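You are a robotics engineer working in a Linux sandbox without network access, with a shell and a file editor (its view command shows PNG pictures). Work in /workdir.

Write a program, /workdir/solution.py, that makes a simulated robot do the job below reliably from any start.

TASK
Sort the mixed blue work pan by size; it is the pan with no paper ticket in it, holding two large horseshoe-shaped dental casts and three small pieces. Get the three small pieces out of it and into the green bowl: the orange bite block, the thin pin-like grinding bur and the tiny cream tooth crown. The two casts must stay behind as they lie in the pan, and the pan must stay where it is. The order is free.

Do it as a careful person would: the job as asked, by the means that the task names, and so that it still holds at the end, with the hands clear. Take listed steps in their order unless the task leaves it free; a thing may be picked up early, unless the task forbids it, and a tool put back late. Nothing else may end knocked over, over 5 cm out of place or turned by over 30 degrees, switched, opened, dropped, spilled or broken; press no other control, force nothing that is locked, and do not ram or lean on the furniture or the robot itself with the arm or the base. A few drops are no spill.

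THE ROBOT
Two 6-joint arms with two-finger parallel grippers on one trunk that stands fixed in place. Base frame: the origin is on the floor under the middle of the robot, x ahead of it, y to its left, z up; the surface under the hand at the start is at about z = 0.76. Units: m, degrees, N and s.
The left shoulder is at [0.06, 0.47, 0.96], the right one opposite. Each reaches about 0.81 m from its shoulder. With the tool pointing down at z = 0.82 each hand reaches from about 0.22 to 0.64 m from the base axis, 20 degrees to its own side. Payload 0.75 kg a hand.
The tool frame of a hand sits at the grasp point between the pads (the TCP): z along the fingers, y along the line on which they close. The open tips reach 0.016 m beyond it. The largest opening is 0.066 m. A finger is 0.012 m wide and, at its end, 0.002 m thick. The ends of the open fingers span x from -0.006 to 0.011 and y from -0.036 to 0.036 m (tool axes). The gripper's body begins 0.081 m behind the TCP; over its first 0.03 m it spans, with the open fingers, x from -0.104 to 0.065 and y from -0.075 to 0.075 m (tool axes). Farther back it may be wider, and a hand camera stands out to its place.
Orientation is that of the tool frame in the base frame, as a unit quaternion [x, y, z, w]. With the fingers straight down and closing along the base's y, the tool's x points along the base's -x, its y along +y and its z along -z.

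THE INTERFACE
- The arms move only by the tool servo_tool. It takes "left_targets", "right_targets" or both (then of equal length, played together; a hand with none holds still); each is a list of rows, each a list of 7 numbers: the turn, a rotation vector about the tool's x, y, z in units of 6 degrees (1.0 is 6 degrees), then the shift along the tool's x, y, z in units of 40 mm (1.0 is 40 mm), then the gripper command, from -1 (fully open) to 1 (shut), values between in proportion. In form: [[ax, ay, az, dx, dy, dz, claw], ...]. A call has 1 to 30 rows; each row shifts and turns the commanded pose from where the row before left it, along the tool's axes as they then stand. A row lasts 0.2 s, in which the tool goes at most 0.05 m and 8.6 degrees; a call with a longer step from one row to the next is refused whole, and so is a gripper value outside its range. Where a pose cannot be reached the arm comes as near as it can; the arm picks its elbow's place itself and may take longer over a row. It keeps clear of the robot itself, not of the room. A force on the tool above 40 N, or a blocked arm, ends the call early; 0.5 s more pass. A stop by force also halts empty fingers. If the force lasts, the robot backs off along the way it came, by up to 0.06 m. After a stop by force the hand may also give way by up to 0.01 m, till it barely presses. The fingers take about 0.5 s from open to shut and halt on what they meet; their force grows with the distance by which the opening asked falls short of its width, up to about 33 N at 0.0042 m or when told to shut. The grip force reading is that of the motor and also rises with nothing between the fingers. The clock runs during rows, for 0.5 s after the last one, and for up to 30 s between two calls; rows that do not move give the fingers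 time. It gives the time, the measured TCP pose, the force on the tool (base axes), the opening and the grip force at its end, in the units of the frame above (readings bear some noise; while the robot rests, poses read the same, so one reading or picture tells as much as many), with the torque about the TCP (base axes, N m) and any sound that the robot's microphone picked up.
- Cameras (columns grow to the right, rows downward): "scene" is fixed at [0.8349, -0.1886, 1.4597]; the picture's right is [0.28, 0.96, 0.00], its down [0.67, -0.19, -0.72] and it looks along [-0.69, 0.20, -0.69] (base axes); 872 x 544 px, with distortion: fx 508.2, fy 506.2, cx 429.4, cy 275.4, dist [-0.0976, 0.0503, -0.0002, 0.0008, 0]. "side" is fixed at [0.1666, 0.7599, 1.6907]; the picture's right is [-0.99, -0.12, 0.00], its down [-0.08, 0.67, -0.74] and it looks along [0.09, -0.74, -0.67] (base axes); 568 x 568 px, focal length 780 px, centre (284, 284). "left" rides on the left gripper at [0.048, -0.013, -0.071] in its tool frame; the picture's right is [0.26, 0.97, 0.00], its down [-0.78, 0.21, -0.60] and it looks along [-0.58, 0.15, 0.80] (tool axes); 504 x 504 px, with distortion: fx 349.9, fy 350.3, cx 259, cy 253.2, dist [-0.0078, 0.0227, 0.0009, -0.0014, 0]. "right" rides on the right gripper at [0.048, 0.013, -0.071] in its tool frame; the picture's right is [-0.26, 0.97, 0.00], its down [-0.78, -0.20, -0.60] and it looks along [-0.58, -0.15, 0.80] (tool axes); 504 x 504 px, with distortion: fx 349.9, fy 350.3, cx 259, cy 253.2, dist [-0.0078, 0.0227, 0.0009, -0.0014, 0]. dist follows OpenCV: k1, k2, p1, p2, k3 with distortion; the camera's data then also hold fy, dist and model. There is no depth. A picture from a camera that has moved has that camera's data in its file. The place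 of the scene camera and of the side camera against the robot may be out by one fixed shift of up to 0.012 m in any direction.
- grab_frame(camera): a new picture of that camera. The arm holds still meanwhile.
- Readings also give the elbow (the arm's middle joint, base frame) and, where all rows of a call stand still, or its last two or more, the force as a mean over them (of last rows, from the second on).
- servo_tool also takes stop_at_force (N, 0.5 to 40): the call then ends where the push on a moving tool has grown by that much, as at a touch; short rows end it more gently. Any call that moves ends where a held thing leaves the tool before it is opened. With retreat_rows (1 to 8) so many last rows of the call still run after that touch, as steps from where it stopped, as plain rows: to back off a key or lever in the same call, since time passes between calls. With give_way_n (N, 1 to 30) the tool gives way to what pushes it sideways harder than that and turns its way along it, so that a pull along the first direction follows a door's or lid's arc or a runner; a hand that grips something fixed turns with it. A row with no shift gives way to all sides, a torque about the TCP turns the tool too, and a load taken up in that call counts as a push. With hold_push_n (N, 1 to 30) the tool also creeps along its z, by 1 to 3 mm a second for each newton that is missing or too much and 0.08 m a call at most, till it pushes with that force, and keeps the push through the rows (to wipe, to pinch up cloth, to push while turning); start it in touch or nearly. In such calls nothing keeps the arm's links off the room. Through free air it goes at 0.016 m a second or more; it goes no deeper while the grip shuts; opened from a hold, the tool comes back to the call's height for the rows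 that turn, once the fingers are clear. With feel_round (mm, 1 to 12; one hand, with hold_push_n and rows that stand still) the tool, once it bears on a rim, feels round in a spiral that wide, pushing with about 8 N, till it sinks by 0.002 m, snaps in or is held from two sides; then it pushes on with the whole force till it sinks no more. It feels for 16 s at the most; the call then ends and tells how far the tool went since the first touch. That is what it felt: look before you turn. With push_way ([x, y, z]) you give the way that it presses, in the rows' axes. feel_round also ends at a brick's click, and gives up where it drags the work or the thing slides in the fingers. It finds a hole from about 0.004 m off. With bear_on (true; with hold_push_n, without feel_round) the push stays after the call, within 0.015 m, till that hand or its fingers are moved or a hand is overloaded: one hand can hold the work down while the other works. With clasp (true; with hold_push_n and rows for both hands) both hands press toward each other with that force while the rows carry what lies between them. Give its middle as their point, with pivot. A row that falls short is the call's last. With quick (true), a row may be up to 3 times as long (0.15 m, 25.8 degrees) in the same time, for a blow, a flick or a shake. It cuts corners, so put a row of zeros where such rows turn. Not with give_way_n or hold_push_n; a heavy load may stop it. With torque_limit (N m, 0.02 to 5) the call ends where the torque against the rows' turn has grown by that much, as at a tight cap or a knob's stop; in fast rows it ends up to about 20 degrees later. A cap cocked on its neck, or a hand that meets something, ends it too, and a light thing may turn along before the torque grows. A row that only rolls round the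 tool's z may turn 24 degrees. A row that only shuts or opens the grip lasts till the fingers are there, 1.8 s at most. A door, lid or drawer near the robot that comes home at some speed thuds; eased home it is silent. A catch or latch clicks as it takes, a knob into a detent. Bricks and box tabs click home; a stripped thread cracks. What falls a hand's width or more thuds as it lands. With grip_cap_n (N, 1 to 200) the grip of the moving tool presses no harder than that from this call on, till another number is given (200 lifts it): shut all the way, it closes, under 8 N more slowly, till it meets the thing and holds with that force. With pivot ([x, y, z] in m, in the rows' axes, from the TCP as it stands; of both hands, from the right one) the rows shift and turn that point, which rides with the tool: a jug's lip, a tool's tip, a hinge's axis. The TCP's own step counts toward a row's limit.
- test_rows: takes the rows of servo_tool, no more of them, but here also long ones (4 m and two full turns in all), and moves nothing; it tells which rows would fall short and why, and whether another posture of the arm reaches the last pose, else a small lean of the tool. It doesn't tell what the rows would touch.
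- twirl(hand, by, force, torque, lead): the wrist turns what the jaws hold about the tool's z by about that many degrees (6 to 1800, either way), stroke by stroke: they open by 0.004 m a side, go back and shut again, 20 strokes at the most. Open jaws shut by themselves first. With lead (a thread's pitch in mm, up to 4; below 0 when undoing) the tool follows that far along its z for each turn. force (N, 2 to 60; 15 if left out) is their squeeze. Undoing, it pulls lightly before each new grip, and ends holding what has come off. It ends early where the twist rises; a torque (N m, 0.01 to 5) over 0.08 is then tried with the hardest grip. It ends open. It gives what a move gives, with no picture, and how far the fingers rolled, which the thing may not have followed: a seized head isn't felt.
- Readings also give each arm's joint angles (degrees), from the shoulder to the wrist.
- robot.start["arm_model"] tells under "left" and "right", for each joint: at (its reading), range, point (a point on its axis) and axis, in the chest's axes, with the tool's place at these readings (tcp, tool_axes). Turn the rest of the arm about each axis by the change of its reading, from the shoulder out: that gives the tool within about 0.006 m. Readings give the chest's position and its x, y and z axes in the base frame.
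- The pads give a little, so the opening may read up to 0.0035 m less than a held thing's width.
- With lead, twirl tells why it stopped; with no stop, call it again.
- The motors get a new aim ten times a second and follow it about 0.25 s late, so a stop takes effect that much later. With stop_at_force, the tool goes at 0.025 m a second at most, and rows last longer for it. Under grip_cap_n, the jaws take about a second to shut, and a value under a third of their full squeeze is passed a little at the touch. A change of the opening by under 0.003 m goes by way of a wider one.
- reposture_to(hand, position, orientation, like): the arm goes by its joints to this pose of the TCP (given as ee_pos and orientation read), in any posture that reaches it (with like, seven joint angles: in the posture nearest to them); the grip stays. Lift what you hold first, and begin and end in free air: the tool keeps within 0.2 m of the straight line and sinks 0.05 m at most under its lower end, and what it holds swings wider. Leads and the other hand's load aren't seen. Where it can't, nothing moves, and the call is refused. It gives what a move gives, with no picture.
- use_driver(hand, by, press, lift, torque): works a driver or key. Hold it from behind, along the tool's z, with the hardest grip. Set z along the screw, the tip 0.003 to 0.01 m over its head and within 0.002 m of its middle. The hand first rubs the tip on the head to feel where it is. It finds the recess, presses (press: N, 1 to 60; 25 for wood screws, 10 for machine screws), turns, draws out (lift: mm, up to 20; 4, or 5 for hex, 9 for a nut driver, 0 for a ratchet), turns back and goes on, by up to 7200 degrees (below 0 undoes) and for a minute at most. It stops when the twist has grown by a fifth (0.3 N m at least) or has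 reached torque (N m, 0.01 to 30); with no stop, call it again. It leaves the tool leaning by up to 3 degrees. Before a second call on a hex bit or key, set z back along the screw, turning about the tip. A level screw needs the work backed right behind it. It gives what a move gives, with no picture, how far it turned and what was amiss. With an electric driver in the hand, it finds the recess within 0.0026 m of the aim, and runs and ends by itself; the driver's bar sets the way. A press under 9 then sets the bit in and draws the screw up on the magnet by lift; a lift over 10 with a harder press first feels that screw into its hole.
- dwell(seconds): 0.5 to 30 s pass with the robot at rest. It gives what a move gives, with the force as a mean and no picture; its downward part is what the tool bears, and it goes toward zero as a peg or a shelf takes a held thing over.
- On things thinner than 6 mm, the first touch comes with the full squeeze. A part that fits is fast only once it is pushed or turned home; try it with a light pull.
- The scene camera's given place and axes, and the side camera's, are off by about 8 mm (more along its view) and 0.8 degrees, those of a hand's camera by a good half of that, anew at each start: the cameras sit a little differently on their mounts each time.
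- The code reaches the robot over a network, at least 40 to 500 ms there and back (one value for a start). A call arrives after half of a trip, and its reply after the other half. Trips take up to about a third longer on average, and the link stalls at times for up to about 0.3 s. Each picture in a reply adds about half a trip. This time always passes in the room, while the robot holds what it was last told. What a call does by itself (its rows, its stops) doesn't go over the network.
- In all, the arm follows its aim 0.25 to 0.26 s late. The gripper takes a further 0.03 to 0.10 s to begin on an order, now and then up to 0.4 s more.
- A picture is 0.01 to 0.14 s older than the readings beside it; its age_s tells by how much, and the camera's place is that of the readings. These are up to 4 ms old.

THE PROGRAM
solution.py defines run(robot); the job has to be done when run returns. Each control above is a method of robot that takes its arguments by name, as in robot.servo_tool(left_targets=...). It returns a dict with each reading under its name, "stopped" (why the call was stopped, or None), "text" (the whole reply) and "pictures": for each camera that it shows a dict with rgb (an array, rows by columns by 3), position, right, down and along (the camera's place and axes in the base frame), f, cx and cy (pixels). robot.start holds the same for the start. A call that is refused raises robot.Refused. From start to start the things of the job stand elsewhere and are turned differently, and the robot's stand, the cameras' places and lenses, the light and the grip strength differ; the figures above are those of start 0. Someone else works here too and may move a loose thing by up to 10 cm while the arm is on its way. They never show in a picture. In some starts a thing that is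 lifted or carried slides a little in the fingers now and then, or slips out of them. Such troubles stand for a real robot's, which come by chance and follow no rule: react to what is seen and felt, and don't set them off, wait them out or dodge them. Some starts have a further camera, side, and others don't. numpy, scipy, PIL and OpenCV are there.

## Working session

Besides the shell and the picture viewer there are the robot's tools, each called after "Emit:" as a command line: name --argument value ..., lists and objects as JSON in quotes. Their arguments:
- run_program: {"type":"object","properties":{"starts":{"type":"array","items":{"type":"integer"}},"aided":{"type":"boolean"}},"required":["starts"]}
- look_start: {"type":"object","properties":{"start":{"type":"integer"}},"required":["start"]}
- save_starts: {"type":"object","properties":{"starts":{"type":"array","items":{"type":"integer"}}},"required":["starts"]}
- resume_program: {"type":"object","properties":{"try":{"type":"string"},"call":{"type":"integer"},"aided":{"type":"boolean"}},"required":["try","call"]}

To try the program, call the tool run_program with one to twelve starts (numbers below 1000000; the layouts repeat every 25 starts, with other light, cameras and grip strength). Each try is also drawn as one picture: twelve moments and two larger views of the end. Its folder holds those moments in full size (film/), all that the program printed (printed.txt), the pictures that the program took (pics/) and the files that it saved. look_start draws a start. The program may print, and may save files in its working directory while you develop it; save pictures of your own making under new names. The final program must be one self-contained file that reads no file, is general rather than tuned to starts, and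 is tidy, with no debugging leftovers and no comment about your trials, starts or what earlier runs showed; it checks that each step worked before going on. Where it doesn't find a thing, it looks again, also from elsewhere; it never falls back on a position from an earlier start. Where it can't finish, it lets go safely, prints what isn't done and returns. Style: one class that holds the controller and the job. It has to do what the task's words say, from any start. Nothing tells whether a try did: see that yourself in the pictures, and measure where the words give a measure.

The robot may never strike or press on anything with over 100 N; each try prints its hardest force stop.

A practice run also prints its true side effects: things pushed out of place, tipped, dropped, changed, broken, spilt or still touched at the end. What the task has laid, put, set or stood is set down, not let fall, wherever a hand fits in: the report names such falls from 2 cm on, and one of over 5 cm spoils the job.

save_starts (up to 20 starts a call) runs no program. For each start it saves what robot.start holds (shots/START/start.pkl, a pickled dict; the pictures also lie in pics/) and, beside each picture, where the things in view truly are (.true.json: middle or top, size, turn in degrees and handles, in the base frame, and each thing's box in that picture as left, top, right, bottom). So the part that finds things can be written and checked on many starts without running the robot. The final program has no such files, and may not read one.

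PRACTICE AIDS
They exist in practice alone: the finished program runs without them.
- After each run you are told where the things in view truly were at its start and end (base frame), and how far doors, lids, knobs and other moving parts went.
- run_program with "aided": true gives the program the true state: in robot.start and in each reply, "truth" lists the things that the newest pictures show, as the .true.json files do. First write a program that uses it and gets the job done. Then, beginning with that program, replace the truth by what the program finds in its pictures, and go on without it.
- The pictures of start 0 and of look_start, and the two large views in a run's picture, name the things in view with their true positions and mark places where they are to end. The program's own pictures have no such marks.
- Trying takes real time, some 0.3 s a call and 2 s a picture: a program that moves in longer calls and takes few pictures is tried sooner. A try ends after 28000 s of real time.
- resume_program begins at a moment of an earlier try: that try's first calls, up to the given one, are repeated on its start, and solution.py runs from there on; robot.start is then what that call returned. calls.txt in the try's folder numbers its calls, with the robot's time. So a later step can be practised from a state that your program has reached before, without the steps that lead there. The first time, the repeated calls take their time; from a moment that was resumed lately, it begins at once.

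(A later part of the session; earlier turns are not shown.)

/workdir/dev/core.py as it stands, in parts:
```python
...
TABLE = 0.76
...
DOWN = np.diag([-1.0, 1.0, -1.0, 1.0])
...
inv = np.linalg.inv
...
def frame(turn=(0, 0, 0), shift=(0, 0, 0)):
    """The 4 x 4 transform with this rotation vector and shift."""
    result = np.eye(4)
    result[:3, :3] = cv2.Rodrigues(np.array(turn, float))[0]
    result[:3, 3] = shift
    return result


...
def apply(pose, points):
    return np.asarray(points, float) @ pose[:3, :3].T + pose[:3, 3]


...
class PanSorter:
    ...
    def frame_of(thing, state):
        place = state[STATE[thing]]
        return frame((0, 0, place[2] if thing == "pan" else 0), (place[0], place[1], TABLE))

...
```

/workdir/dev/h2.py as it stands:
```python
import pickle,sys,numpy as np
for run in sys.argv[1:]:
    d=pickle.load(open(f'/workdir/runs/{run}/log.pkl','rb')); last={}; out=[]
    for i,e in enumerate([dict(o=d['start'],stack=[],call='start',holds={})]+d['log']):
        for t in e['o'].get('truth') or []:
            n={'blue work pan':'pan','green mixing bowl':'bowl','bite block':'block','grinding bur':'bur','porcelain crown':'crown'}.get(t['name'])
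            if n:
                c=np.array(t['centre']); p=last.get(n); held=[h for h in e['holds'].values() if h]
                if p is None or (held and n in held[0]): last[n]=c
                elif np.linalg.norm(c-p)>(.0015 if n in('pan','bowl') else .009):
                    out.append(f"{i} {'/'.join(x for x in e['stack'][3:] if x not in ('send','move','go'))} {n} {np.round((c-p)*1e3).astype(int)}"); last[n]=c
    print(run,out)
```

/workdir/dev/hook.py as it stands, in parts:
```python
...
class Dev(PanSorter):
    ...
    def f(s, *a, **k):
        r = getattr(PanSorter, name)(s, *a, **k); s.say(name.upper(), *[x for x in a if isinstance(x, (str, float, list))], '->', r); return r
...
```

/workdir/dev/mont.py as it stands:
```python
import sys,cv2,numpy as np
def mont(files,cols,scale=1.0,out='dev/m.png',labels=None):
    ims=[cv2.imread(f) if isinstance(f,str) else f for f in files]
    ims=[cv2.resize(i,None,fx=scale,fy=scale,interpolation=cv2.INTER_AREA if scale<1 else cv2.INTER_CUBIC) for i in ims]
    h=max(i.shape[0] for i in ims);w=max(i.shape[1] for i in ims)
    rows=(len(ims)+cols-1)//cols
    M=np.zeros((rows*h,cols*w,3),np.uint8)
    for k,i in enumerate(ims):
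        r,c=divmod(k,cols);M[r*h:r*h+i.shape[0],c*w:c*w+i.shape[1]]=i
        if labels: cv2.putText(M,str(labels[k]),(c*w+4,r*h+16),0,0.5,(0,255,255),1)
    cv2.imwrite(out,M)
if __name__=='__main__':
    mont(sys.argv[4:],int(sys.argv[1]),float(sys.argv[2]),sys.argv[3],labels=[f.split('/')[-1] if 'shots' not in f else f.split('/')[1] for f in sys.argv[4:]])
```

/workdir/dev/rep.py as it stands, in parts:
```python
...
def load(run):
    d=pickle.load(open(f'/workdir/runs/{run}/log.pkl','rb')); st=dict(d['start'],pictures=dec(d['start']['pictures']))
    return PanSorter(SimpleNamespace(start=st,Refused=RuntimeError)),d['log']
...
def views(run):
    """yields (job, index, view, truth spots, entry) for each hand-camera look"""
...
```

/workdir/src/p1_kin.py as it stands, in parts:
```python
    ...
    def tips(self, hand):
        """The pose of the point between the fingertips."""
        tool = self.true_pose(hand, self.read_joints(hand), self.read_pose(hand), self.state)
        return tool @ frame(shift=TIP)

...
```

Emit:
run_program --starts '[10,6,7,8]' --aided true

```text
start 10: the program ran to its end; ended at 207 s after 134 calls; force stops 0; side effects: none; picture: runs/010_start10/film.png
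truly, at the start (base frame, m): bite block middle [0.456, -0.01, 0.769], turned -90.0 degrees; green mixing bowl middle [0.312, 0.03, 0.803], turned -90.0 degrees; grinding bur middle [0.442, 0.045, 0.764], turned -90.0 degrees; porcelain crown middle [0.455, 0.09, 0.768], turned -90.0 degrees; dental cast middle [0.425, -0.129, 0.777], turned 61.0 degrees; dental cast middle [0.489, -0.075, 0.777], turned -79.0 degrees; lamp head middle [0.473, 0.19, 1.257], turned to -0.0 degrees (shut 0.0, open 35.0); lamp button middle [0.457, 0.15, 1.302], slid to -0.0 (shut 0.0, open 0.003); blue work pan middle [0.455, -0.01, 0.797], turned 0.0 degrees; paper tissue middle [0.595, -0.092, 0.768]; blue spatula middle [0.608, -0.105, 0.771], turned 26.0 degrees; lid middle [0.559, 0.222, 0.82], turned -115.0 degrees; paper tissue middle [0.62, -0.107, 0.769]; locking tweezers leaf middle [0.518, -0.305, 0.768], turned to 4.5 degrees (shut 0.0, open 4.0); glass slab middle [0.622, -0.098, 0.763], turned -97.0 degrees; syringe plunger middle [0.518, 0.185, 0.767], slid to -0.0 (shut 0.0, open 0.045)
truly, at the end (base frame, m): bite block middle [0.318, 0.032, 0.775], turned -71.0 degrees; green mixing bowl middle [0.312, 0.03, 0.803], turned -90.0 degrees; grinding bur middle [0.316, 0.029, 0.784], turned -82.0 degrees; porcelain crown middle [0.302, 0.03, 0.77], turned -89.0 degrees; dental cast middle [0.425, -0.128, 0.777], turned 61.0 degrees; dental cast middle [0.489, -0.074, 0.777], turned -79.0 degrees; pink flask lid middle [0.438, -0.593, 0.975], turned -90.0 degrees; syringe cap middle [0.514, 0.314, 0.767], turned 92.0 degrees; powder jar lid middle [0.538, -0.394, 0.84], turned to 128.0 degrees (shut 0.0, open 170.0); pink flask middle [0.438, -0.593, 0.866],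 turned -90.0 degrees; tweezers slide lock middle [0.517, -0.364, 0.765], slid to 0.0 (shut 0.0, open 0.08); locking tweezers leaf middle [0.518, -0.305, 0.768], turned to 4.5 degrees (shut 0.0, open 4.0); glaze syringe middle [0.516, 0.263, 0.767], turned 92.0 degrees; locking tweezers middle [0.514, -0.302, 0.761], turned 89.0 degrees; powder spoon middle [0.558, -0.374, 0.819], turned -81.0 degrees; ceramic-tipped tweezers leaf middle [0.535, 0.262, 0.767], turned to 4.5 degrees (shut 0.0, open 4.0)
truly, parts that move: lamp head turns from 0 (shut) to 35 (open) degrees: -0 at the start, -0 to -0 on the way, -0 at the end; lamp button slides from 0 (shut) to 3 (open) mm: -0 at the start, -0 to -0 on the way, -0 at the end; locking tweezers leaf turns from 0 (shut) to 4 (open) degrees: 4.5 at the start, 4.5 to 4.5 on the way, 4.5 at the end; syringe plunger slides from 0 (shut) to 45 (open) mm: -0 at the start, -0 to -0 on the way, -0 at the end; ceramic-tipped tweezers leaf turns from 0 (shut) to 4 (open) degrees: 4.5 at the start, 4.5 to 4.5 on the way, 4.5 at the end; powder jar lid turns from 0 (shut) to 170 (open) degrees: 128 at the start, 128 to 128 on the way, 128 at the end; tweezers slide lock slides from 0 (shut) to 80 (open) mm: 0 at the start, 0 to 0 on the way, 0 at the end
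All three pieces are in the bowl.
t 206.4 calls 134 ['TRUTH USED bur', 'PICK bur left -> False', 'TRUTH USED bur']

start 6: the program ran to its end; ended at 160 s after 89 calls; force stops 0; side effects: none; picture: runs/010_start6/film.png
truly, at the start (base frame, m): bite block middle [0.406, 0.04, 0.769], turned -90.0 degrees; green mixing bowl middle [0.262, 0.08, 0.803], turned -90.0 degrees; grinding bur middle [0.392, 0.095, 0.764], turned -90.0 degrees; porcelain crown middle [0.405, 0.14, 0.768], turned -90.0 degrees; dental cast middle [0.375, -0.079, 0.777], turned 61.0 degrees; dental cast middle [0.439, -0.025, 0.777], turned -79.0 degrees; lamp head middle [0.423, 0.24, 1.257], turned to -0.0 degrees (shut 0.0, open 35.0); lamp button middle [0.407, 0.2, 1.302], slid to -0.0 (shut 0.0, open 0.003); blue work pan middle [0.405, 0.04, 0.797], turned 0.0 degrees; paper tissue middle [0.545, -0.042, 0.768]; blue spatula middle [0.558, -0.055, 0.771], turned 26.0 degrees; paper tissue middle [0.57, -0.058, 0.769]; glass slab middle [0.572, -0.048, 0.763], turned -97.0 degrees; stirring stick middle [0.59, -0.187, 0.82], turned -1.0 degrees; stirring stick middle [0.59, -0.199, 0.819], turned 2.0 degrees; locking tweezers leaf middle [0.468, -0.255, 0.768], turned to 4.5 degrees (shut 0.0, open 4.0)
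truly, at the end (base frame, m): bite block middle [0.456, 0.058, 0.769], turned -90.0 degrees; green mixing bowl middle [0.262, 0.08, 0.803], turned -90.0 degrees; grinding bur middle [0.259, 0.072, 0.765], turned -70.0 degrees; porcelain crown middle [0.259, 0.085, 0.769], turned -33.0 degrees; dental cast middle [0.375, -0.079, 0.777], turned 61.0 degrees; dental cast middle [0.439, -0.026, 0.777], turned -79.0 degrees; pink flask lid middle [0.388, -0.543, 0.975], turned -90.0 degrees; pink flask middle [0.388, -0.543, 0.866], turned -90.0 degrees; powder jar lid middle [0.488, -0.344, 0.84], turned to 128.0 degrees (shut 0.0, open 170.0); orange lid middle [0.497, -0.463, 0.889], turned -90.0 degrees; tweezers slide lock middle [0.467, -0.315, 0.765], slid to 0.0 (shut 0.0, open 0.08); syringe cap middle [0.464, 0.364, 0.767], turned 91.0 degrees; glaze syringe middle [0.466, 0.313, 0.767], turned 91.0 degrees; powder spoon middle [0.508, -0.324, 0.819], turned -81.0 degrees; locking tweezers leaf middle [0.468, -0.255, 0.768], turned to 4.5 degrees (shut 0.0, open 4.0); locking tweezers middle [0.464, -0.252, 0.761], turned 89.0 degrees
truly, parts that move: lamp head turns from 0 (shut) to 35 (open) degrees: -0 at the start, -0 to -0 on the way, -0 at the end; lamp button slides from 0 (shut) to 3 (open) mm: -0 at the start, -0 to -0 on the way, -0 at the end; locking tweezers leaf turns from 0 (shut) to 4 (open) degrees: 4.5 at the start, 4.5 to 4.5 on the way, 4.5 at the end; syringe plunger slides from 0 (shut) to 45 (open) mm: -0 at the start, -0 to -0 on the way, -0 at the end; ceramic-tipped tweezers leaf turns from 0 (shut) to 4 (open) degrees: 4.5 at the start, 4.5 to 4.5 on the way, 4.5 at the end; powder jar lid turns from 0 (shut) to 170 (open) degrees: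 128 at the start, 128 to 128 on the way, 128 at the end; tweezers slide lock slides from 0 (shut) to 80 (open) mm: 0 at the start, 0 to 0 on the way, 0 at the end
Not in the bowl: bite block
t 159.7 calls 89 ['TRUTH USED bur', 'PICK bite block left -> False', 'PICK bite block left -> False', 'PICK bite block left -> False', 'PICK bite block left -> False', 'PICK bite block left -> False']

start 7: the program ran to its end; ended at 180 s after 133 calls; force stops 0; side effects: none; picture: runs/010_start7/film.png
truly, at the start (base frame, m): bite block middle [0.386, -0.33, 0.769], turned -135.0 degrees; green mixing bowl middle [0.313, -0.199, 0.803], turned -135.0 degrees; grinding bur middle [0.415, -0.281, 0.764], turned -135.0 degrees; porcelain crown middle [0.456, -0.258, 0.768], turned -135.0 degrees; dental cast middle [0.28, -0.391, 0.777], turned 16.0 degrees; dental cast middle [0.363, -0.399, 0.777], turned -124.0 degrees; lamp button middle [0.5, -0.217, 1.302], slid to -0.0 (shut 0.0, open 0.003); stirring stick middle [0.356, -0.62, 0.82], turned -46.0 degrees; stirring stick middle [0.347, -0.629, 0.819], turned -43.0 degrees; lamp head middle [0.539, -0.2, 1.257], turned to -0.0 degrees (shut 0.0, open 35.0); blue work pan middle [0.385, -0.329, 0.797], turned -45.0 degrees; blue spatula middle [0.426, -0.504, 0.771], turned -19.0 degrees; powder jar lid middle [0.173, -0.659, 0.84], turned to 128.0 degrees (shut 0.0, open 170.0); paper tissue middle [0.427, -0.486, 0.768]; powder spoon middle [0.201, -0.659, 0.819], turned -126.0 degrees; paper tissue middle [0.433, -0.514, 0.769]
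truly, at the end (base frame, m): bite block middle [0.323, -0.208, 0.777], turned -93.0 degrees; green mixing bowl middle [0.313, -0.2, 0.803], turned -135.0 degrees; grinding bur middle [0.336, -0.19, 0.778], turned 16.0 degrees; porcelain crown middle [0.308, -0.206, 0.77], turned -113.0 degrees; dental cast middle [0.28, -0.391, 0.777], turned 17.0 degrees; dental cast middle [0.363, -0.397, 0.777], turned -123.0 degrees; blue work pan middle [0.384, -0.327, 0.797], turned -44.0 degrees; locking tweezers leaf middle [0.222, -0.581, 0.768], turned to 4.5 degrees (shut 0.0, open 4.0); locking tweezers middle [0.221, -0.577, 0.761], turned 44.0 degrees; blue spatula middle [0.426, -0.504, 0.771], turned -19.0 degrees; paper tissue middle [0.427, -0.486, 0.768]; paper tissue middle [0.433, -0.514, 0.769]; glass slab middle [0.441, -0.509, 0.763], turned -142.0 degrees; stirring stick middle [0.356, -0.62, 0.82], turned -46.0 degrees; tweezers slide lock middle [0.178, -0.623, 0.765], slid to 0.0 (shut 0.0, open 0.08); stirring stick middle [0.347, -0.629, 0.819], turned -43.0 degrees
truly, parts that move: lamp button slides from 0 (shut) to 3 (open) mm: -0 at the start, -0 to -0 on the way, -0 at the end; lamp head turns from 0 (shut) to 35 (open) degrees: -0 at the start, -0 to -0 on the way, -0 at the end; powder jar lid turns from 0 (shut) to 170 (open) degrees: 128 at the start, 128 to 128 on the way, 128 at the end; locking tweezers leaf turns from 0 (shut) to 4 (open) degrees: 4.5 at the start, 4.5 to 4.5 on the way, 4.5 at the end; tweezers slide lock slides from 0 (shut) to 80 (open) mm: 0 at the start, 0 to 0 on the way, 0 at the end; syringe plunger slides from 0 (shut) to 45 (open) mm: -0 at the start, -0 to -0 on the way, -0 at the end; ceramic-tipped tweezers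 leaf turns from 0 (shut) to 4 (open) degrees: 4.5 at the start, 4.5 to 4.5 on the way, 4.5 at the end
All three pieces are in the bowl.
t 180.2 calls 133 ['PICK bur right -> False', 'TRUTH USED crown', 'TRUTH USED bur', 'TRUTH USED bur']

start 8: the program ran to its end; ended at 253 s after 149 calls; force stops 0; side effects: none; picture: runs/010_start8/film.png
truly, at the start (base frame, m): bite block middle [0.456, -0.06, 0.769], turned -90.0 degrees; green mixing bowl middle [0.312, -0.02, 0.803], turned -90.0 degrees; grinding bur middle [0.442, -0.005, 0.764], turned -90.0 degrees; porcelain crown middle [0.455, 0.04, 0.768], turned -90.0 degrees; dental cast middle [0.425, -0.179, 0.777], turned 61.0 degrees; dental cast middle [0.489, -0.125, 0.777], turned -79.0 degrees; lamp head middle [0.473, 0.14, 1.257], turned to -0.0 degrees (shut 0.0, open 35.0); blue work pan middle [0.455, -0.06, 0.797], turned 0.0 degrees; lid middle [0.559, 0.172, 0.82], turned -115.0 degrees; upper lamp arm middle [0.574, 0.347, 1.281], turned to -0.0 degrees (shut 0.0, open 45.0); syringe plunger middle [0.518, 0.135, 0.767], slid to -0.0 (shut 0.0, open 0.045); glaze syringe middle [0.516, 0.213, 0.767], turned 92.0 degrees; thinner bottle middle [0.559, 0.172, 0.792], turned -115.0 degrees
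truly, at the end (base frame, m): bite block middle [0.376, -0.06, 0.769], turned -90.0 degrees; green mixing bowl middle [0.289, -0.018, 0.803], turned -94.0 degrees; grinding bur middle [0.284, -0.024, 0.766], turned -134.0 degrees; porcelain crown middle [0.293, -0.014, 0.769], turned 73.0 degrees; dental cast middle [0.387, -0.18, 0.777], turned 57.0 degrees; dental cast middle [0.454, -0.132, 0.777], turned -83.0 degrees; syringe cap middle [0.514, 0.264, 0.767], turned 92.0 degrees; locking tweezers leaf middle [0.518, -0.355, 0.768], turned to 4.5 degrees (shut 0.0, open 4.0); locking tweezers middle [0.514, -0.352, 0.761], turned 89.0 degrees; powder jar lid middle [0.538, -0.444, 0.84], turned to 128.0 degrees (shut 0.0, open 170.0); tweezers slide lock middle [0.517, -0.414, 0.765], slid to 0.0 (shut 0.0, open 0.08); stone die middle [0.533, 0.4, 0.773], turned -70.0 degrees; glaze syringe middle [0.516, 0.213, 0.767], turned 92.0 degrees; pink flask lid middle [0.438, -0.643, 0.975], turned -90.0 degrees; powder spoon middle [0.558, -0.424, 0.819], turned -81.0 degrees; ceramic-tipped tweezers leaf middle [0.535, 0.212, 0.767], turned to 4.5 degrees (shut 0.0, open 4.0)
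truly, parts that move: lamp head turns from 0 (shut) to 35 (open) degrees: -0 at the start, -0 to -0 on the way, -0 at the end; upper lamp arm turns from 0 (shut) to 45 (open) degrees: -0 at the start, -0 to -0 on the way, -0 at the end; syringe plunger slides from 0 (shut) to 45 (open) mm: -0 at the start, -0 to -0 on the way, -0 at the end; ceramic-tipped tweezers leaf turns from 0 (shut) to 4 (open) degrees: 4.5 at the start, 4.5 to 4.5 on the way, 4.5 at the end; locking tweezers leaf turns from 0 (shut) to 4 (open) degrees: 4.5 at the start, 4.5 to 4.5 on the way, 4.5 at the end; powder jar lid turns from 0 (shut) to 170 (open) degrees: 128 at the start, 128 to 128 on the way, 128 at the end; tweezers slide lock slides from 0 (shut) to 80 (open) mm: 0 at the start, 0 to 0 on the way, 0 at the end
Not in the bowl: bite block
t 253.0 calls 149 ['TRUTH USED bur', 'PICK bite block right -> False', 'TRUTH USED bite block', 'TRUTH USED bite block', 'PICK bite block right -> False', 'TRUTH USED bite block', 'TRUTH USED bite block', 'TRUTH USED bite block']
```

```bash
cd /workdir; python dev/h2.py 010_start10 010_start6 010_start7 010_start8; grep -E "plan bite|sight bite" runs/010_start6/trace.txt | head -12 | cut -c1-120; echo; sed -n '/CHECK_BOWL crown/,$p' runs/010_start8/trace.txt | grep -vE " cr |GRIP" | cut -c1-125 | head -60
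```

```text
010_start10 ['91 transfer/put/grip block [  3   3 -12]', '116 transfer/pick/grip pan [0 2 0]']
010_start6 ['76 transfer/pick/line_up block [50 18  0]']
010_start7 ['28 transfer/pick/lower/creep/creep pan [2 1 0]', '29 transfer/pick/grip bur [54 52  0]', '29 transfer/pick/grip pan [-3 -3  0]', '113 transfer/pick/grip pan [0 4 0]', '120 transfer/put/lower/creep/creep block [ 8 -2 -5]', '128 transfer/put bur [25  7 -8]']
010_start8 ['87 transfer/put/grip crown [ 6 10 -7]', '100 transfer/pick/line_up block [-34  -2   0]', '101 transfer/pick/line_up/look/look/grab block [-17  -1   0]', '106 transfer/pick/line_up bowl [-3  0  0]', '106 transfer/pick/line_up pan [-8 -1  0]', '107 transfer/pick/line_up block [-9  0  0]', '109 transfer/pick/line_up bowl [-5  0  1]', '109 transfer/pick/line_up pan [-8 -2  0]', '111 transfer/pick/line_up/lower/creep/creep block [-14   0   0]', '111 transfer/pick/line_up/lower/creep/creep bowl [-7  1  0]', '111 transfer/pick/line_up/lower/creep/creep bur [-13   1  -2]', '111 transfer/pick/line_up/lower/creep/creep crown [-12   0   1]', '111 transfer/pick/line_up/lower/creep/creep pan [-7 -1  0]', '114 transfer/pick/line_up/lower/creep/creep pan [-2  0  0]', '116 transfer/pick/line_up/lower/creep/creep bowl [-2  1  0]', '119 transfer/pick/lower/creep/creep bowl [-3  0 -1]', '119 transfer/pick/lower/creep/creep pan [-3  0  0]', '138 transfer/pick/lower/creep/creep bowl [-2  0  0]', '138 transfer/pick/lower/creep/creep crown [-9  2 -1]', '138 transfer/pick/lower/creep/creep pan [-2  0  0]', '139 transfer/pick/lower/creep/creep bur [-9  1 -1]']
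 11  23.2   sight bite block True [ 0.5  0.4] err [-0.5  0.4]
 73 124.4   plan bite block left [-89.0  -5.0   0.0] cost 0.2 room 16 st 0.891
 73 124.4   plan bite block right [ 91.0 -20.0   0.0] cost 2.4 room 12 st 0.925
 73 124.4   plan bite block left [-89.0  -5.0   0.0] cost 0.2 room 16 st 0.891
 77 132.5   sight bite block True [ 51.5  19.4] err [ 0.5  1.4]
 81 141.6   sight bite block True [ 51.8  18.6] err [ 0.8  0.6]
 81 141.6   plan bite block left [-90.0 -10.0   0.0] cost 15.0 room -2 st 0.905
 81 141.6   plan bite block right [ 90.0 -30.0  -6.0] cost 19.7 room -2 st 0.933
 81 141.6   plan bite block left [-90.0 -10.0   0.0] cost 15.0 room -2 st 0.905
 83 144.9   sight bite block True [ 51.7  18.4] err [ 0.7  0.4]
 83 144.9   plan bite block left [-90.0  -5.0   3.0] cost 15.0 room -2 st 0.914
 83 144.9   plan bite block right [ 90.0 -30.0  -6.0] cost 19.8 room -2 st 0.934

 90 145.5 CHECK_BOWL crown left -> True
 90 145.5   plan bite block left [-86.0 -30.0   0.0] cost 15.2 room 2 st 0.954
 90 145.5   plan bite block right [90.0 -5.0 -3.0] cost 0.9 room 11 st 0.914
 91 148.1   mv l bring/park/rise/go z105.1 err [ 0.4  0.1  0.1] rot0.3 F [ 0  0 -8] w 0.03
 92 150.0   mv l bring/park/go z160.4 err [ 2.1  0.5  0.4] rot0.5 F [ 0  0 -8] w 0.03
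 93 153.3   mv l bring/park/go z164.9 err [ 0.2 -0.6  4.9] rot1.5 F [  8 -10  -1] w 0.03
 94 156.8   mv r bring/go z132.7 err [ 0.2  1.9 -7.3] rot0.9 F [-10 -19  -2] w 0.0659
 95 156.8   look {'pan': (61, 61), 'bowl': (37, 37)}
 95 156.8 BRING right -> None
 96 159.9   mv r search_pan/fly_to/go z101.5 err [-0.1 -0.5 -3.5] rot0.9 F [-15 -18   0] w 0.0659
 97 159.9   look {'pan': (25, 26), 'bowl': (0, 0)}
 97 159.9   sight bite block True [-0.0 -0.4] err [-1.0 -0.4]
 97 159.9 SEARCH_PAN right bite block -> True
 97 159.9   plan bite block right [90.0 -5.0 -3.0] cost 0.8 room 12 st 0.916
 98 164.9   mv r pick/fly_to/go z96.1 err [-2.1 -2.3 -8.9] rot0.8 F [18 20 -3] w 0.0459
 99 166.2   mv r pick/fly_to/go z100.3 err [-0.5 -1.5 -4.7] rot0.8 F [ 0  1 -8] w 0.0459
100 168.1   mv r pick/line_up/go z52.0 err [ 1.8 -0.2  3.8] rot0.9 F [ 3  3  5] w 0.0459
101 168.1   look {'pan': (32, 32), 'bowl': (0, 0)}
101 168.1   sight bite block True [-50.8  -2.3] err [-0.8  0.7]
101 168.1 PICK bite block right -> False
102 171.2   mv r rise/go z102.0 err [-1.2  0.8 -3.0] rot0.8 F [ 7  8 -5] w 0.0459
103 174.7   mv r search_pan/fly_to/go z105.5 err [-0.2 -0.1  0.5] rot0.3 F [-5 -7  2] w 0.066
104 174.7   look {'pan': (25, 26), 'bowl': (0, 0)}
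104 174.7   sight bite block True [-49.6  -4.8] err [ 0.4 -1.8]
104 174.7 SEARCH_PAN right bite block -> True
104 174.7   plan bite block left [-87.0 -25.0  -6.0] cost 23.4 room -3 st 0.950
104 174.7   plan bite block right [ 90.0 -15.0  -0.0] cost 15.1 room -2 st 0.821
104 174.7   plan bite block right [ 90.0 -15.0  -0.0] cost 15.1 room -2 st 0.821
105 180.5   mv r pick/fly_to/go z105.5 err [-0.7  0.5  0.5] rot0.3 F [16 17 -2] w 0.0461
106 182.7   mv r pick/line_up/go z53.2 err [ 3.1 -1.5  5.4] rot0.9 F [ 4  1  7] w 0.0456
107 184.0   mv r pick/line_up/go z49.3 err [ 4.2 -1.2  1.5] rot0.4 F [ -8 -12   6] w 0.0457
108 184.0   look {'pan': (36, 39), 'bowl': (0, 0)}
108 184.0   sight bite block True [-49.6  -4.8] err [ 0.4 -1.9]
109 186.4   mv r pick/line_up/go z47.9 err [ 0.9 -0.4  0.1] rot0.2 F [16 13 -4] w 0.0457
110 186.4   look {'pan': (34, 45), 'bowl': (0, 0)}
110 186.4   sight bite block True [-59.1  -2.6] err [-9.2  0.1]
110 186.4 TRUTH USED bite block
117 195.3 LOWER right -> False
118 195.3   look {'pan': (33, 42), 'bowl': (0, 0)}
118 195.3   sight bite block True [-64.1  -2.9] err [-15.1  -0.5]
118 195.3 TRUTH USED bite block
123 201.9 LOWER right 0.0 -> True
123 201.9 PICK bite block right -> False
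124 204.8   mv r rise/go z99.1 err [-1.9  0.1 -5.9] rot0.3 F [-15 -14  -1] w 0.0458
125 206.1   mv r rise/go z103.3 err [ 0.2 -0.6 -1.7] rot0.5 F [-2 -1 -8] w 0.0458
126 209.8   mv r search_pan/fly_to/go z101.9 err [-3.3  1.6 -3.1] rot0.7 F [-12 -15   0] w 0.0659
127 209.8   look {'pan': (12, 26), 'bowl': (0, 0)}
127 209.8   sight bite block False False err False
127 209.8 TRUTH USED bite block
127 209.8 SEARCH_PAN right bite block -> True
127 209.8   plan bite block left [-91.0 -25.0  -6.0] cost 26.0 room -5 st 0.952
127 209.8   plan bite block right [ 89.0 -10.0   6.0] cost 15.3 room -2 st 0.869
127 209.8   plan bite block right [ 89.0 -10.0   6.0] cost 15.3 room -2 st 0.869
128 215.4   mv r pick/fly_to/go z103.8 err [ 0.2 -0.2 -1.2] rot0.2 F [-17 -17  -2] w 0.0462
129 217.5   mv r pick/line_up/go z49.3 err [-0.5  0.5 -0.6] rot0.3 F [15 16 -4] w 0.0462
130 217.5   look {'pan': (31, 45), 'bowl': (0, 0)}
130 217.5   sight bite block True [-62.8   1.2] err [-11.7   1.8]
130 217.5 TRUTH USED bite block
134 222.9 LOWER right -> False
135 222.9   look {'pan': (18, 29), 'bowl': (0, 0)}
```

```bash
cd /workdir; for r in 10 7; do sed -n '/SEARCH_PAN/,/PICK bur/p' runs/010_start$r/trace.txt | head -32 | grep -v "plan bur" | cut -c1-125; echo; done
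```

```text
 12  21.2 SEARCH_PAN left bur -> True
 13  29.5   mv l pick/fly_to/go z101.3 err [-2.8 -0.6 -3.7] rot0.6 F [ 17 -22  -1] w 0.014
 14  31.4   mv l pick/line_up/go z45.8 err [ 1.6 -1.6  2.3] rot0.4 F [-15  17   2] w 0.014
 15  31.4   look {'pan': (5, 7), 'bowl': (0, 0)}
 15  31.4   sight bur True [-10.2  54.4] err [ 2.8 -0.6]
 16  33.1   cr l z28.4 ask [ -1.3   0.6 -18.5] got [  0.7  -0.3 -17.9] F [-16  18   2] w 0.014
 17  34.1   cr l z20.9 ask [-1.8  0.8 -7.8] got [-1.5  0.2 -7.5] F [-17  20   1] w 0.014
 18  35.2   cr l z18.3 ask [-0.7  0.7 -3.3] got [-0.9  1.1 -2.6] F [ 7 -7  3] w 0.014
 19  36.2   cr l z18.1 ask [-0.1 -0.1 -1.7] got [-0.1  0.1 -0.2] F [-2  2  4] w 0.014
 20  37.3   cr l z17.1 ask [ 0.0 -0.0 -1.6] got [ 0.3 -0.5 -1.0] F [-3  3  5] w 0.014
 21  38.3   cr l z13.0 ask [-0.2  0.1 -1.5] got [-1.2  0.8 -4.1] F [-16  20   1] w 0.014
 21  38.3 LOWER left -> False
 22  38.3   look {'pan': (0, 0), 'bowl': (0, 0)}
 22  38.3   sight bur False False err False
 22  38.3 TRUTH USED bur
 23  39.9   cr l z12.5 ask [-1.3  0.0 -4.6] got [-0.3 -0.8 -0.5] F [ 5 -6  5] w 0.014
 24  40.9   cr l z5.2 ask [-1.1  0.6 -4.3] got [-2.4  0.5 -7.3] F [-16  20   3] w 0.0139
 25  42.0   cr l z5.1 ask [ 0.5  0.2 -1.5] got [-0.0 -0.3 -0.1] F [-13  15   5] w 0.0137
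 26  43.0   cr l z5.1 ask [ 0.5  0.4 -1.5] got [ 0.1 -0.0  0.0] F [-7  6  7] w 0.0137
 27  44.1   cr l z6.6 ask [ 0.0  0.0 -0.0] got [ 1.3 -0.8  1.5] F [-18  19   2] w 0.014
 27  44.1 LOWER left 0.008 -> True
 28  45.7 GRIP left -> (0.0, 25.4)
 28  45.7 PICK bur left -> False
 97 145.1 SEARCH_PAN left bur -> True
 98 153.4   mv l pick/fly_to/go z105.0 err [ 0.3 -1.4 -0.0] rot0.2 F [ 3 -2 -6] w 0.0136
 99 155.5   mv l pick/line_up/go z45.6 err [-0.1  0.3  2.2] rot0.3 F [ 3 -4  6] w 0.0136

 11  19.0 SEARCH_PAN right bur -> True
 12  22.5   mv r pick/fly_to/go z103.7 err [-0.8  0.0 -1.3] rot0.1 F [ 2  2  4] w 0.0137
 13  24.5   mv r pick/line_up/go z43.8 err [ 0.4 -0.9  0.3] rot0.2 F [-11  -6   4] w 0.0137
 14  24.5   look {'pan': (2, 3), 'bowl': (0, 0)}
 14  24.5   sight bur True [-11.4  55.9] err [ 1.3  0.7]
 15  26.1   cr r z28.0 ask [ -0.3   0.3 -17.6] got [ -0.1   0.5 -16.8] F [-4 -2  4] w 0.0137
 16  27.1   cr r z21.3 ask [-0.2  0.0 -7.5] got [ 1.6  0.7 -6.7] F [ 4  1  7] w 0.0137
 17  28.0   cr r z16.1 ask [-1.4 -0.5 -3.5] got [-2.2 -0.6 -5.1] F [-4  0  4] w 0.0137
 18  29.1   cr r z15.7 ask [ 0.2 -0.1 -1.5] got [-0.1 -0.1 -0.4] F [-4 -1  4] w 0.0137
 19  30.0   cr r z13.1 ask [ 0.3 -0.0 -1.5] got [ 0.3 -0.8 -2.7] F [-1  0  5] w 0.0137
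 19  30.0 LOWER right -> False
 20  30.0   look {'pan': (0, 0), 'bowl': (0, 0)}
 20  30.0   sight bur True [-12.1  56.1] err [ 0.6  0.9]
 21  31.4   cr r z9.0 ask [-0.2  1.0 -4.6] got [-0.1  0.6 -4.1] F [ 0  0  6] w 0.0137
 22  32.4   cr r z7.4 ask [-0.1  0.6 -2.1] got [-0.3  0.5 -1.6] F [ 1 -1  5] w 0.0137
 23  33.4   cr r z5.2 ask [ 0.1  0.2 -1.5] got [-0.3 -0.1 -2.2] F [-2  0  6] w 0.0137
 24  34.3   cr r z3.6 ask [ 0.3  0.3 -1.5] got [-0.2 -0.2 -1.6] F [-4 -2  6] w 0.0137
 25  35.3   cr r z2.4 ask [ 0.5  0.4 -1.5] got [ 1.2  0.6 -1.2] F [ 3 -1  6] w 0.0133
 26  36.3   cr r z2.3 ask [-0.3  0.0 -1.5] got [ 0.0  0.1 -0.1] F [-1  0  9] w 0.0133
 27  37.2   cr r z2.2 ask [-0.0 -0.0 -1.5] got [ 0.1  0.1 -0.1] F [-5 -4 11] w 0.0132
 28  38.2   cr r z2.3 ask [ 0.0  0.0 -0.0] got [ 0.1 -0.0  0.1] F [-2 -2  6] w 0.0132
 28  38.2 LOWER right 0.008 -> True
 29  40.2 GRIP right -> (0.0001, 25.0)
 29  40.2 PICK bur right -> False
 94 128.9 SEARCH_PAN right bur -> True
 95 132.9   mv r pick/fly_to/go z105.9 err [ 0.4  1.0  0.9] rot0.4 F [13  7 -2] w 0.0157
 96 135.5   mv r pick/line_up/go z43.5 err [-0.3 -0.7 -1.3] rot0.4 F [-12  -8   2] w 0.014
 97 135.5   look {'pan': (4, 5), 'bowl': (0, 0)}
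```

```bash
cd /workdir; export OMP_NUM_THREADS=1; grep -h "plan bur" runs/010_start7/trace.txt | cut -c1-90; python - <<'EOF'
import sys; sys.path.insert(0,'dev')
from rep import *
from mont import mont
np.set_printoptions(precision=1,suppress=True,linewidth=220)
for run in ['005_start1','006_start0','006_start2','006_start4','009_start5','009_start3','009_start10','010_start10','010_start6','010_start7','010_start8']:
    j,log=load(run)
    for i,e in enumerate(log):
        if e['stack'][-3:]==['pick','grip','send'] or e['stack'][-4:]==['pick','grip','grip','send'] or ('pick' in e['stack'] and 'grip' in e['stack']):
            h='left' if 'left_targets' in e['kw'] else 'right'
            if e['o'][h+'_grip_width']>.004: continue
            j.state=e['state']; j.reading=log[i-1]['o']; a=j.tips(h); f=j.reading[h+'_ft_force']; j.reading=e['o']; b=j.tips(h)
            T={x['name']:x for x in log[i-1]['o']['truth']}; P=T['blue work pan']; B=T['grinding bur']
            pb=apply(j.frame_of('pan',j.state)@inv(frame((0,0,np.radians(P['yaw'])),(*P['centre'][:2],TABLE))),B['centre'])
            eu=Rotation.from_matrix(a[:3,:3]@DOWN[:3,:3]).as_euler('ZYX',degrees=True)
            print(run,i+1,h[0],'ypr',eu,'skew %.0f'%((eu[0]-B['yaw'])%180-90),'z %.1f -> %.1f'%((a[2,3]-TABLE)*1e3,(b[2,3]-TABLE)*1e3),'bur in tool',apply(inv(a),pb)*1e3,'Fz',f[2],e['o'][h+'_ft_force'][2],'w',e['o'][h+'_grip_width'],e['o'][h+'_grip_force'])
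ims=[]
for run,idx in (('010_start7',(14,20)),('010_start10',(22,))):
    for j,i,v,S,e in views(run):
        if i in idx: ims.append(v.picture['rgb'][80:330,130:380,::-1].copy())
mont(ims,3,2,'dev/m1.png')
EOF
```

```text
 11  19.0   plan bur right [-45.0   5.0   0.0] cost 0.6 room 16 st 0.678
 11  19.0   plan bur right [-45.0   5.0   0.0] cost 0.6 room 16 st 0.678
 94 128.9   plan bur right [ 21.0 -15.0   3.0] cost 5.1 room 8 st 0.695
 94 128.9   plan bur right [ 21.0 -15.0   3.0] cost 5.1 room 8 st 0.695
005_start1 46 l ypr [-3.2  4.7 -0. ] skew -2 z 3.3 -> 3.4 bur in tool [ 1.4  1.  -0.5] Fz 10.1 7.6 w 0.0008 32.6
006_start0 62 r ypr [-160.7    5.3   -3.2] skew 19 z 2.4 -> 2.1 bur in tool [-0.8  0.  -1.7] Fz 6.6 5.3 w 0.0011 32.8
006_start2 52 r ypr [-45.1   5.   -0.1] skew -0 z 3.3 -> 3.0 bur in tool [ 0.5  0.7 -0.6] Fz 12.0 12.2 w 0.001 33.1
006_start4 55 l ypr [-5.8  4.5 -0.3] skew -6 z 5.6 -> 4.3 bur in tool [-0.9  2.1  1.5] Fz -2.2 0.3 w 0.0016 23.5
009_start5 69 l ypr [-169.     2.8    1.5] skew 2 z 4.5 -> 4.5 bur in tool [ 1.7 -7.1  0.4] Fz 2.4 2.4 w 0.0023 33.2
009_start3 61 r ypr [164.3   4.5  -6.3] skew -16 z 4.5 -> 3.9 bur in tool [-2.5  1.1  0.2] Fz 4.3 1.9 w 0.0012 23.7
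009_start10 61 l ypr [177.1   1.7  -1.4] skew -3 z 2.1 -> 2.1 bur in tool [-1.9 -2.1 -1.9] Fz 8.4 5.6 w 0.0009 33.2
010_start10 28 l ypr [-170.5    3.8   -0.9] skew 10 z 6.6 -> 6.9 bur in tool [-0.7 -1.5  2.6] Fz 2.4 3.0 w 0.0 25.4
010_start10 116 l ypr [165.3   4.1  -0.5] skew -4 z 3.6 -> 3.6 bur in tool [-0.5 -0.9 -0.4] Fz 5.7 4.7 w 0.0009 33.1
010_start6 29 l ypr [-3.7  6.1  0.4] skew -4 z 4.4 -> 4.4 bur in tool [1.5 1.7 0.6] Fz 5.4 5.3 w 0.0011 33.1
010_start7 29 r ypr [-45.9   5.8  -0.6] skew -1 z 2.3 -> 2.5 bur in tool [ 1.8 -2.3 -1.5] Fz 6.2 3.8 w 0.0001 25.0
010_start7 113 r ypr [ 21.4 -14.8   2.7] skew 27 z 4.4 -> 4.9 bur in tool [ 1.6 -0.1  0. ] Fz 6.9 3.3 w 0.0011 32.9
010_start8 33 r ypr [163.2   4.   -5.4] skew -17 z 4.9 -> 4.3 bur in tool [-1.   2.6  0.6] Fz 2.9 5.5 w 0.0009 33.3
010_start8 142 r ypr [87.7 -9.2  7.5] skew -48 z 10.0 -> 12.9 bur in tool [-26.3  90.8  20.4] Fz 3.8 8.8 w 0.0 25.6
```

View /workdir/dev/m1.png

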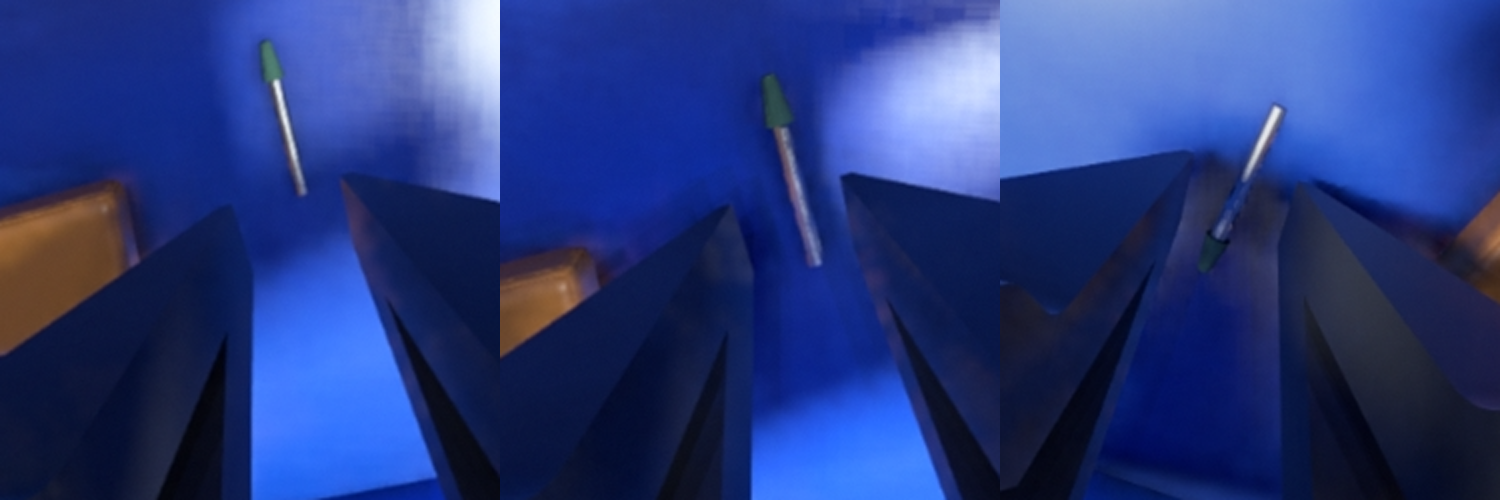

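```bash
cd /workdir; ls; ls src dev runs; wc -l src/*; cat dev/mk.sh
```

```text
dev
pics
runs
shots
solution.py
src
start0
dev:
a1.py
a10.py
a10_lib.py
a11.py
a12.py
a2.py
a3.py
a4.py
a5.py
a6.py
a7.py
a8.py
a9.py
b1.py
base0.py
common.py
core.py
ed.py
geo.py
h2.py
hist.py
hook.py
kin.py
lamp.py
m1.png
m2.png
mk.sh
mont.py
poses.pkl
rep.py
t1.py
t_dbg.py
t_locate.py
t_mock.py
t_plan.py
t_replay0.py
tab.py
viz.py
vl.py

runs:
003_start1
004_start2
004_start26
004_start5
005_start1
006_start0
006_start2
006_start4
006_start5
007_start5
008_start5
009_start10
009_start3
009_start5
010_start10
010_start6
010_start7
010_start8

src:
p0_head.py
p1_kin.py
p2_est.py
p3_det.py
p4_move.py
p5_job.py
  194 src/p0_head.py
   75 src/p1_kin.py
  323 src/p2_est.py
  124 src/p3_det.py
  254 src/p4_move.py
  194 src/p5_job.py
 1164 total
#!/bin/bash
# mk.sh [hookfile]: builds dev/core.py (final form) and solution.py (with dev hooks if given)
cd /workdir; cat src/p?_*.py > dev/core.py
if [ -n "$1" ]; then cat dev/core.py "$@" > solution.py; fi
```

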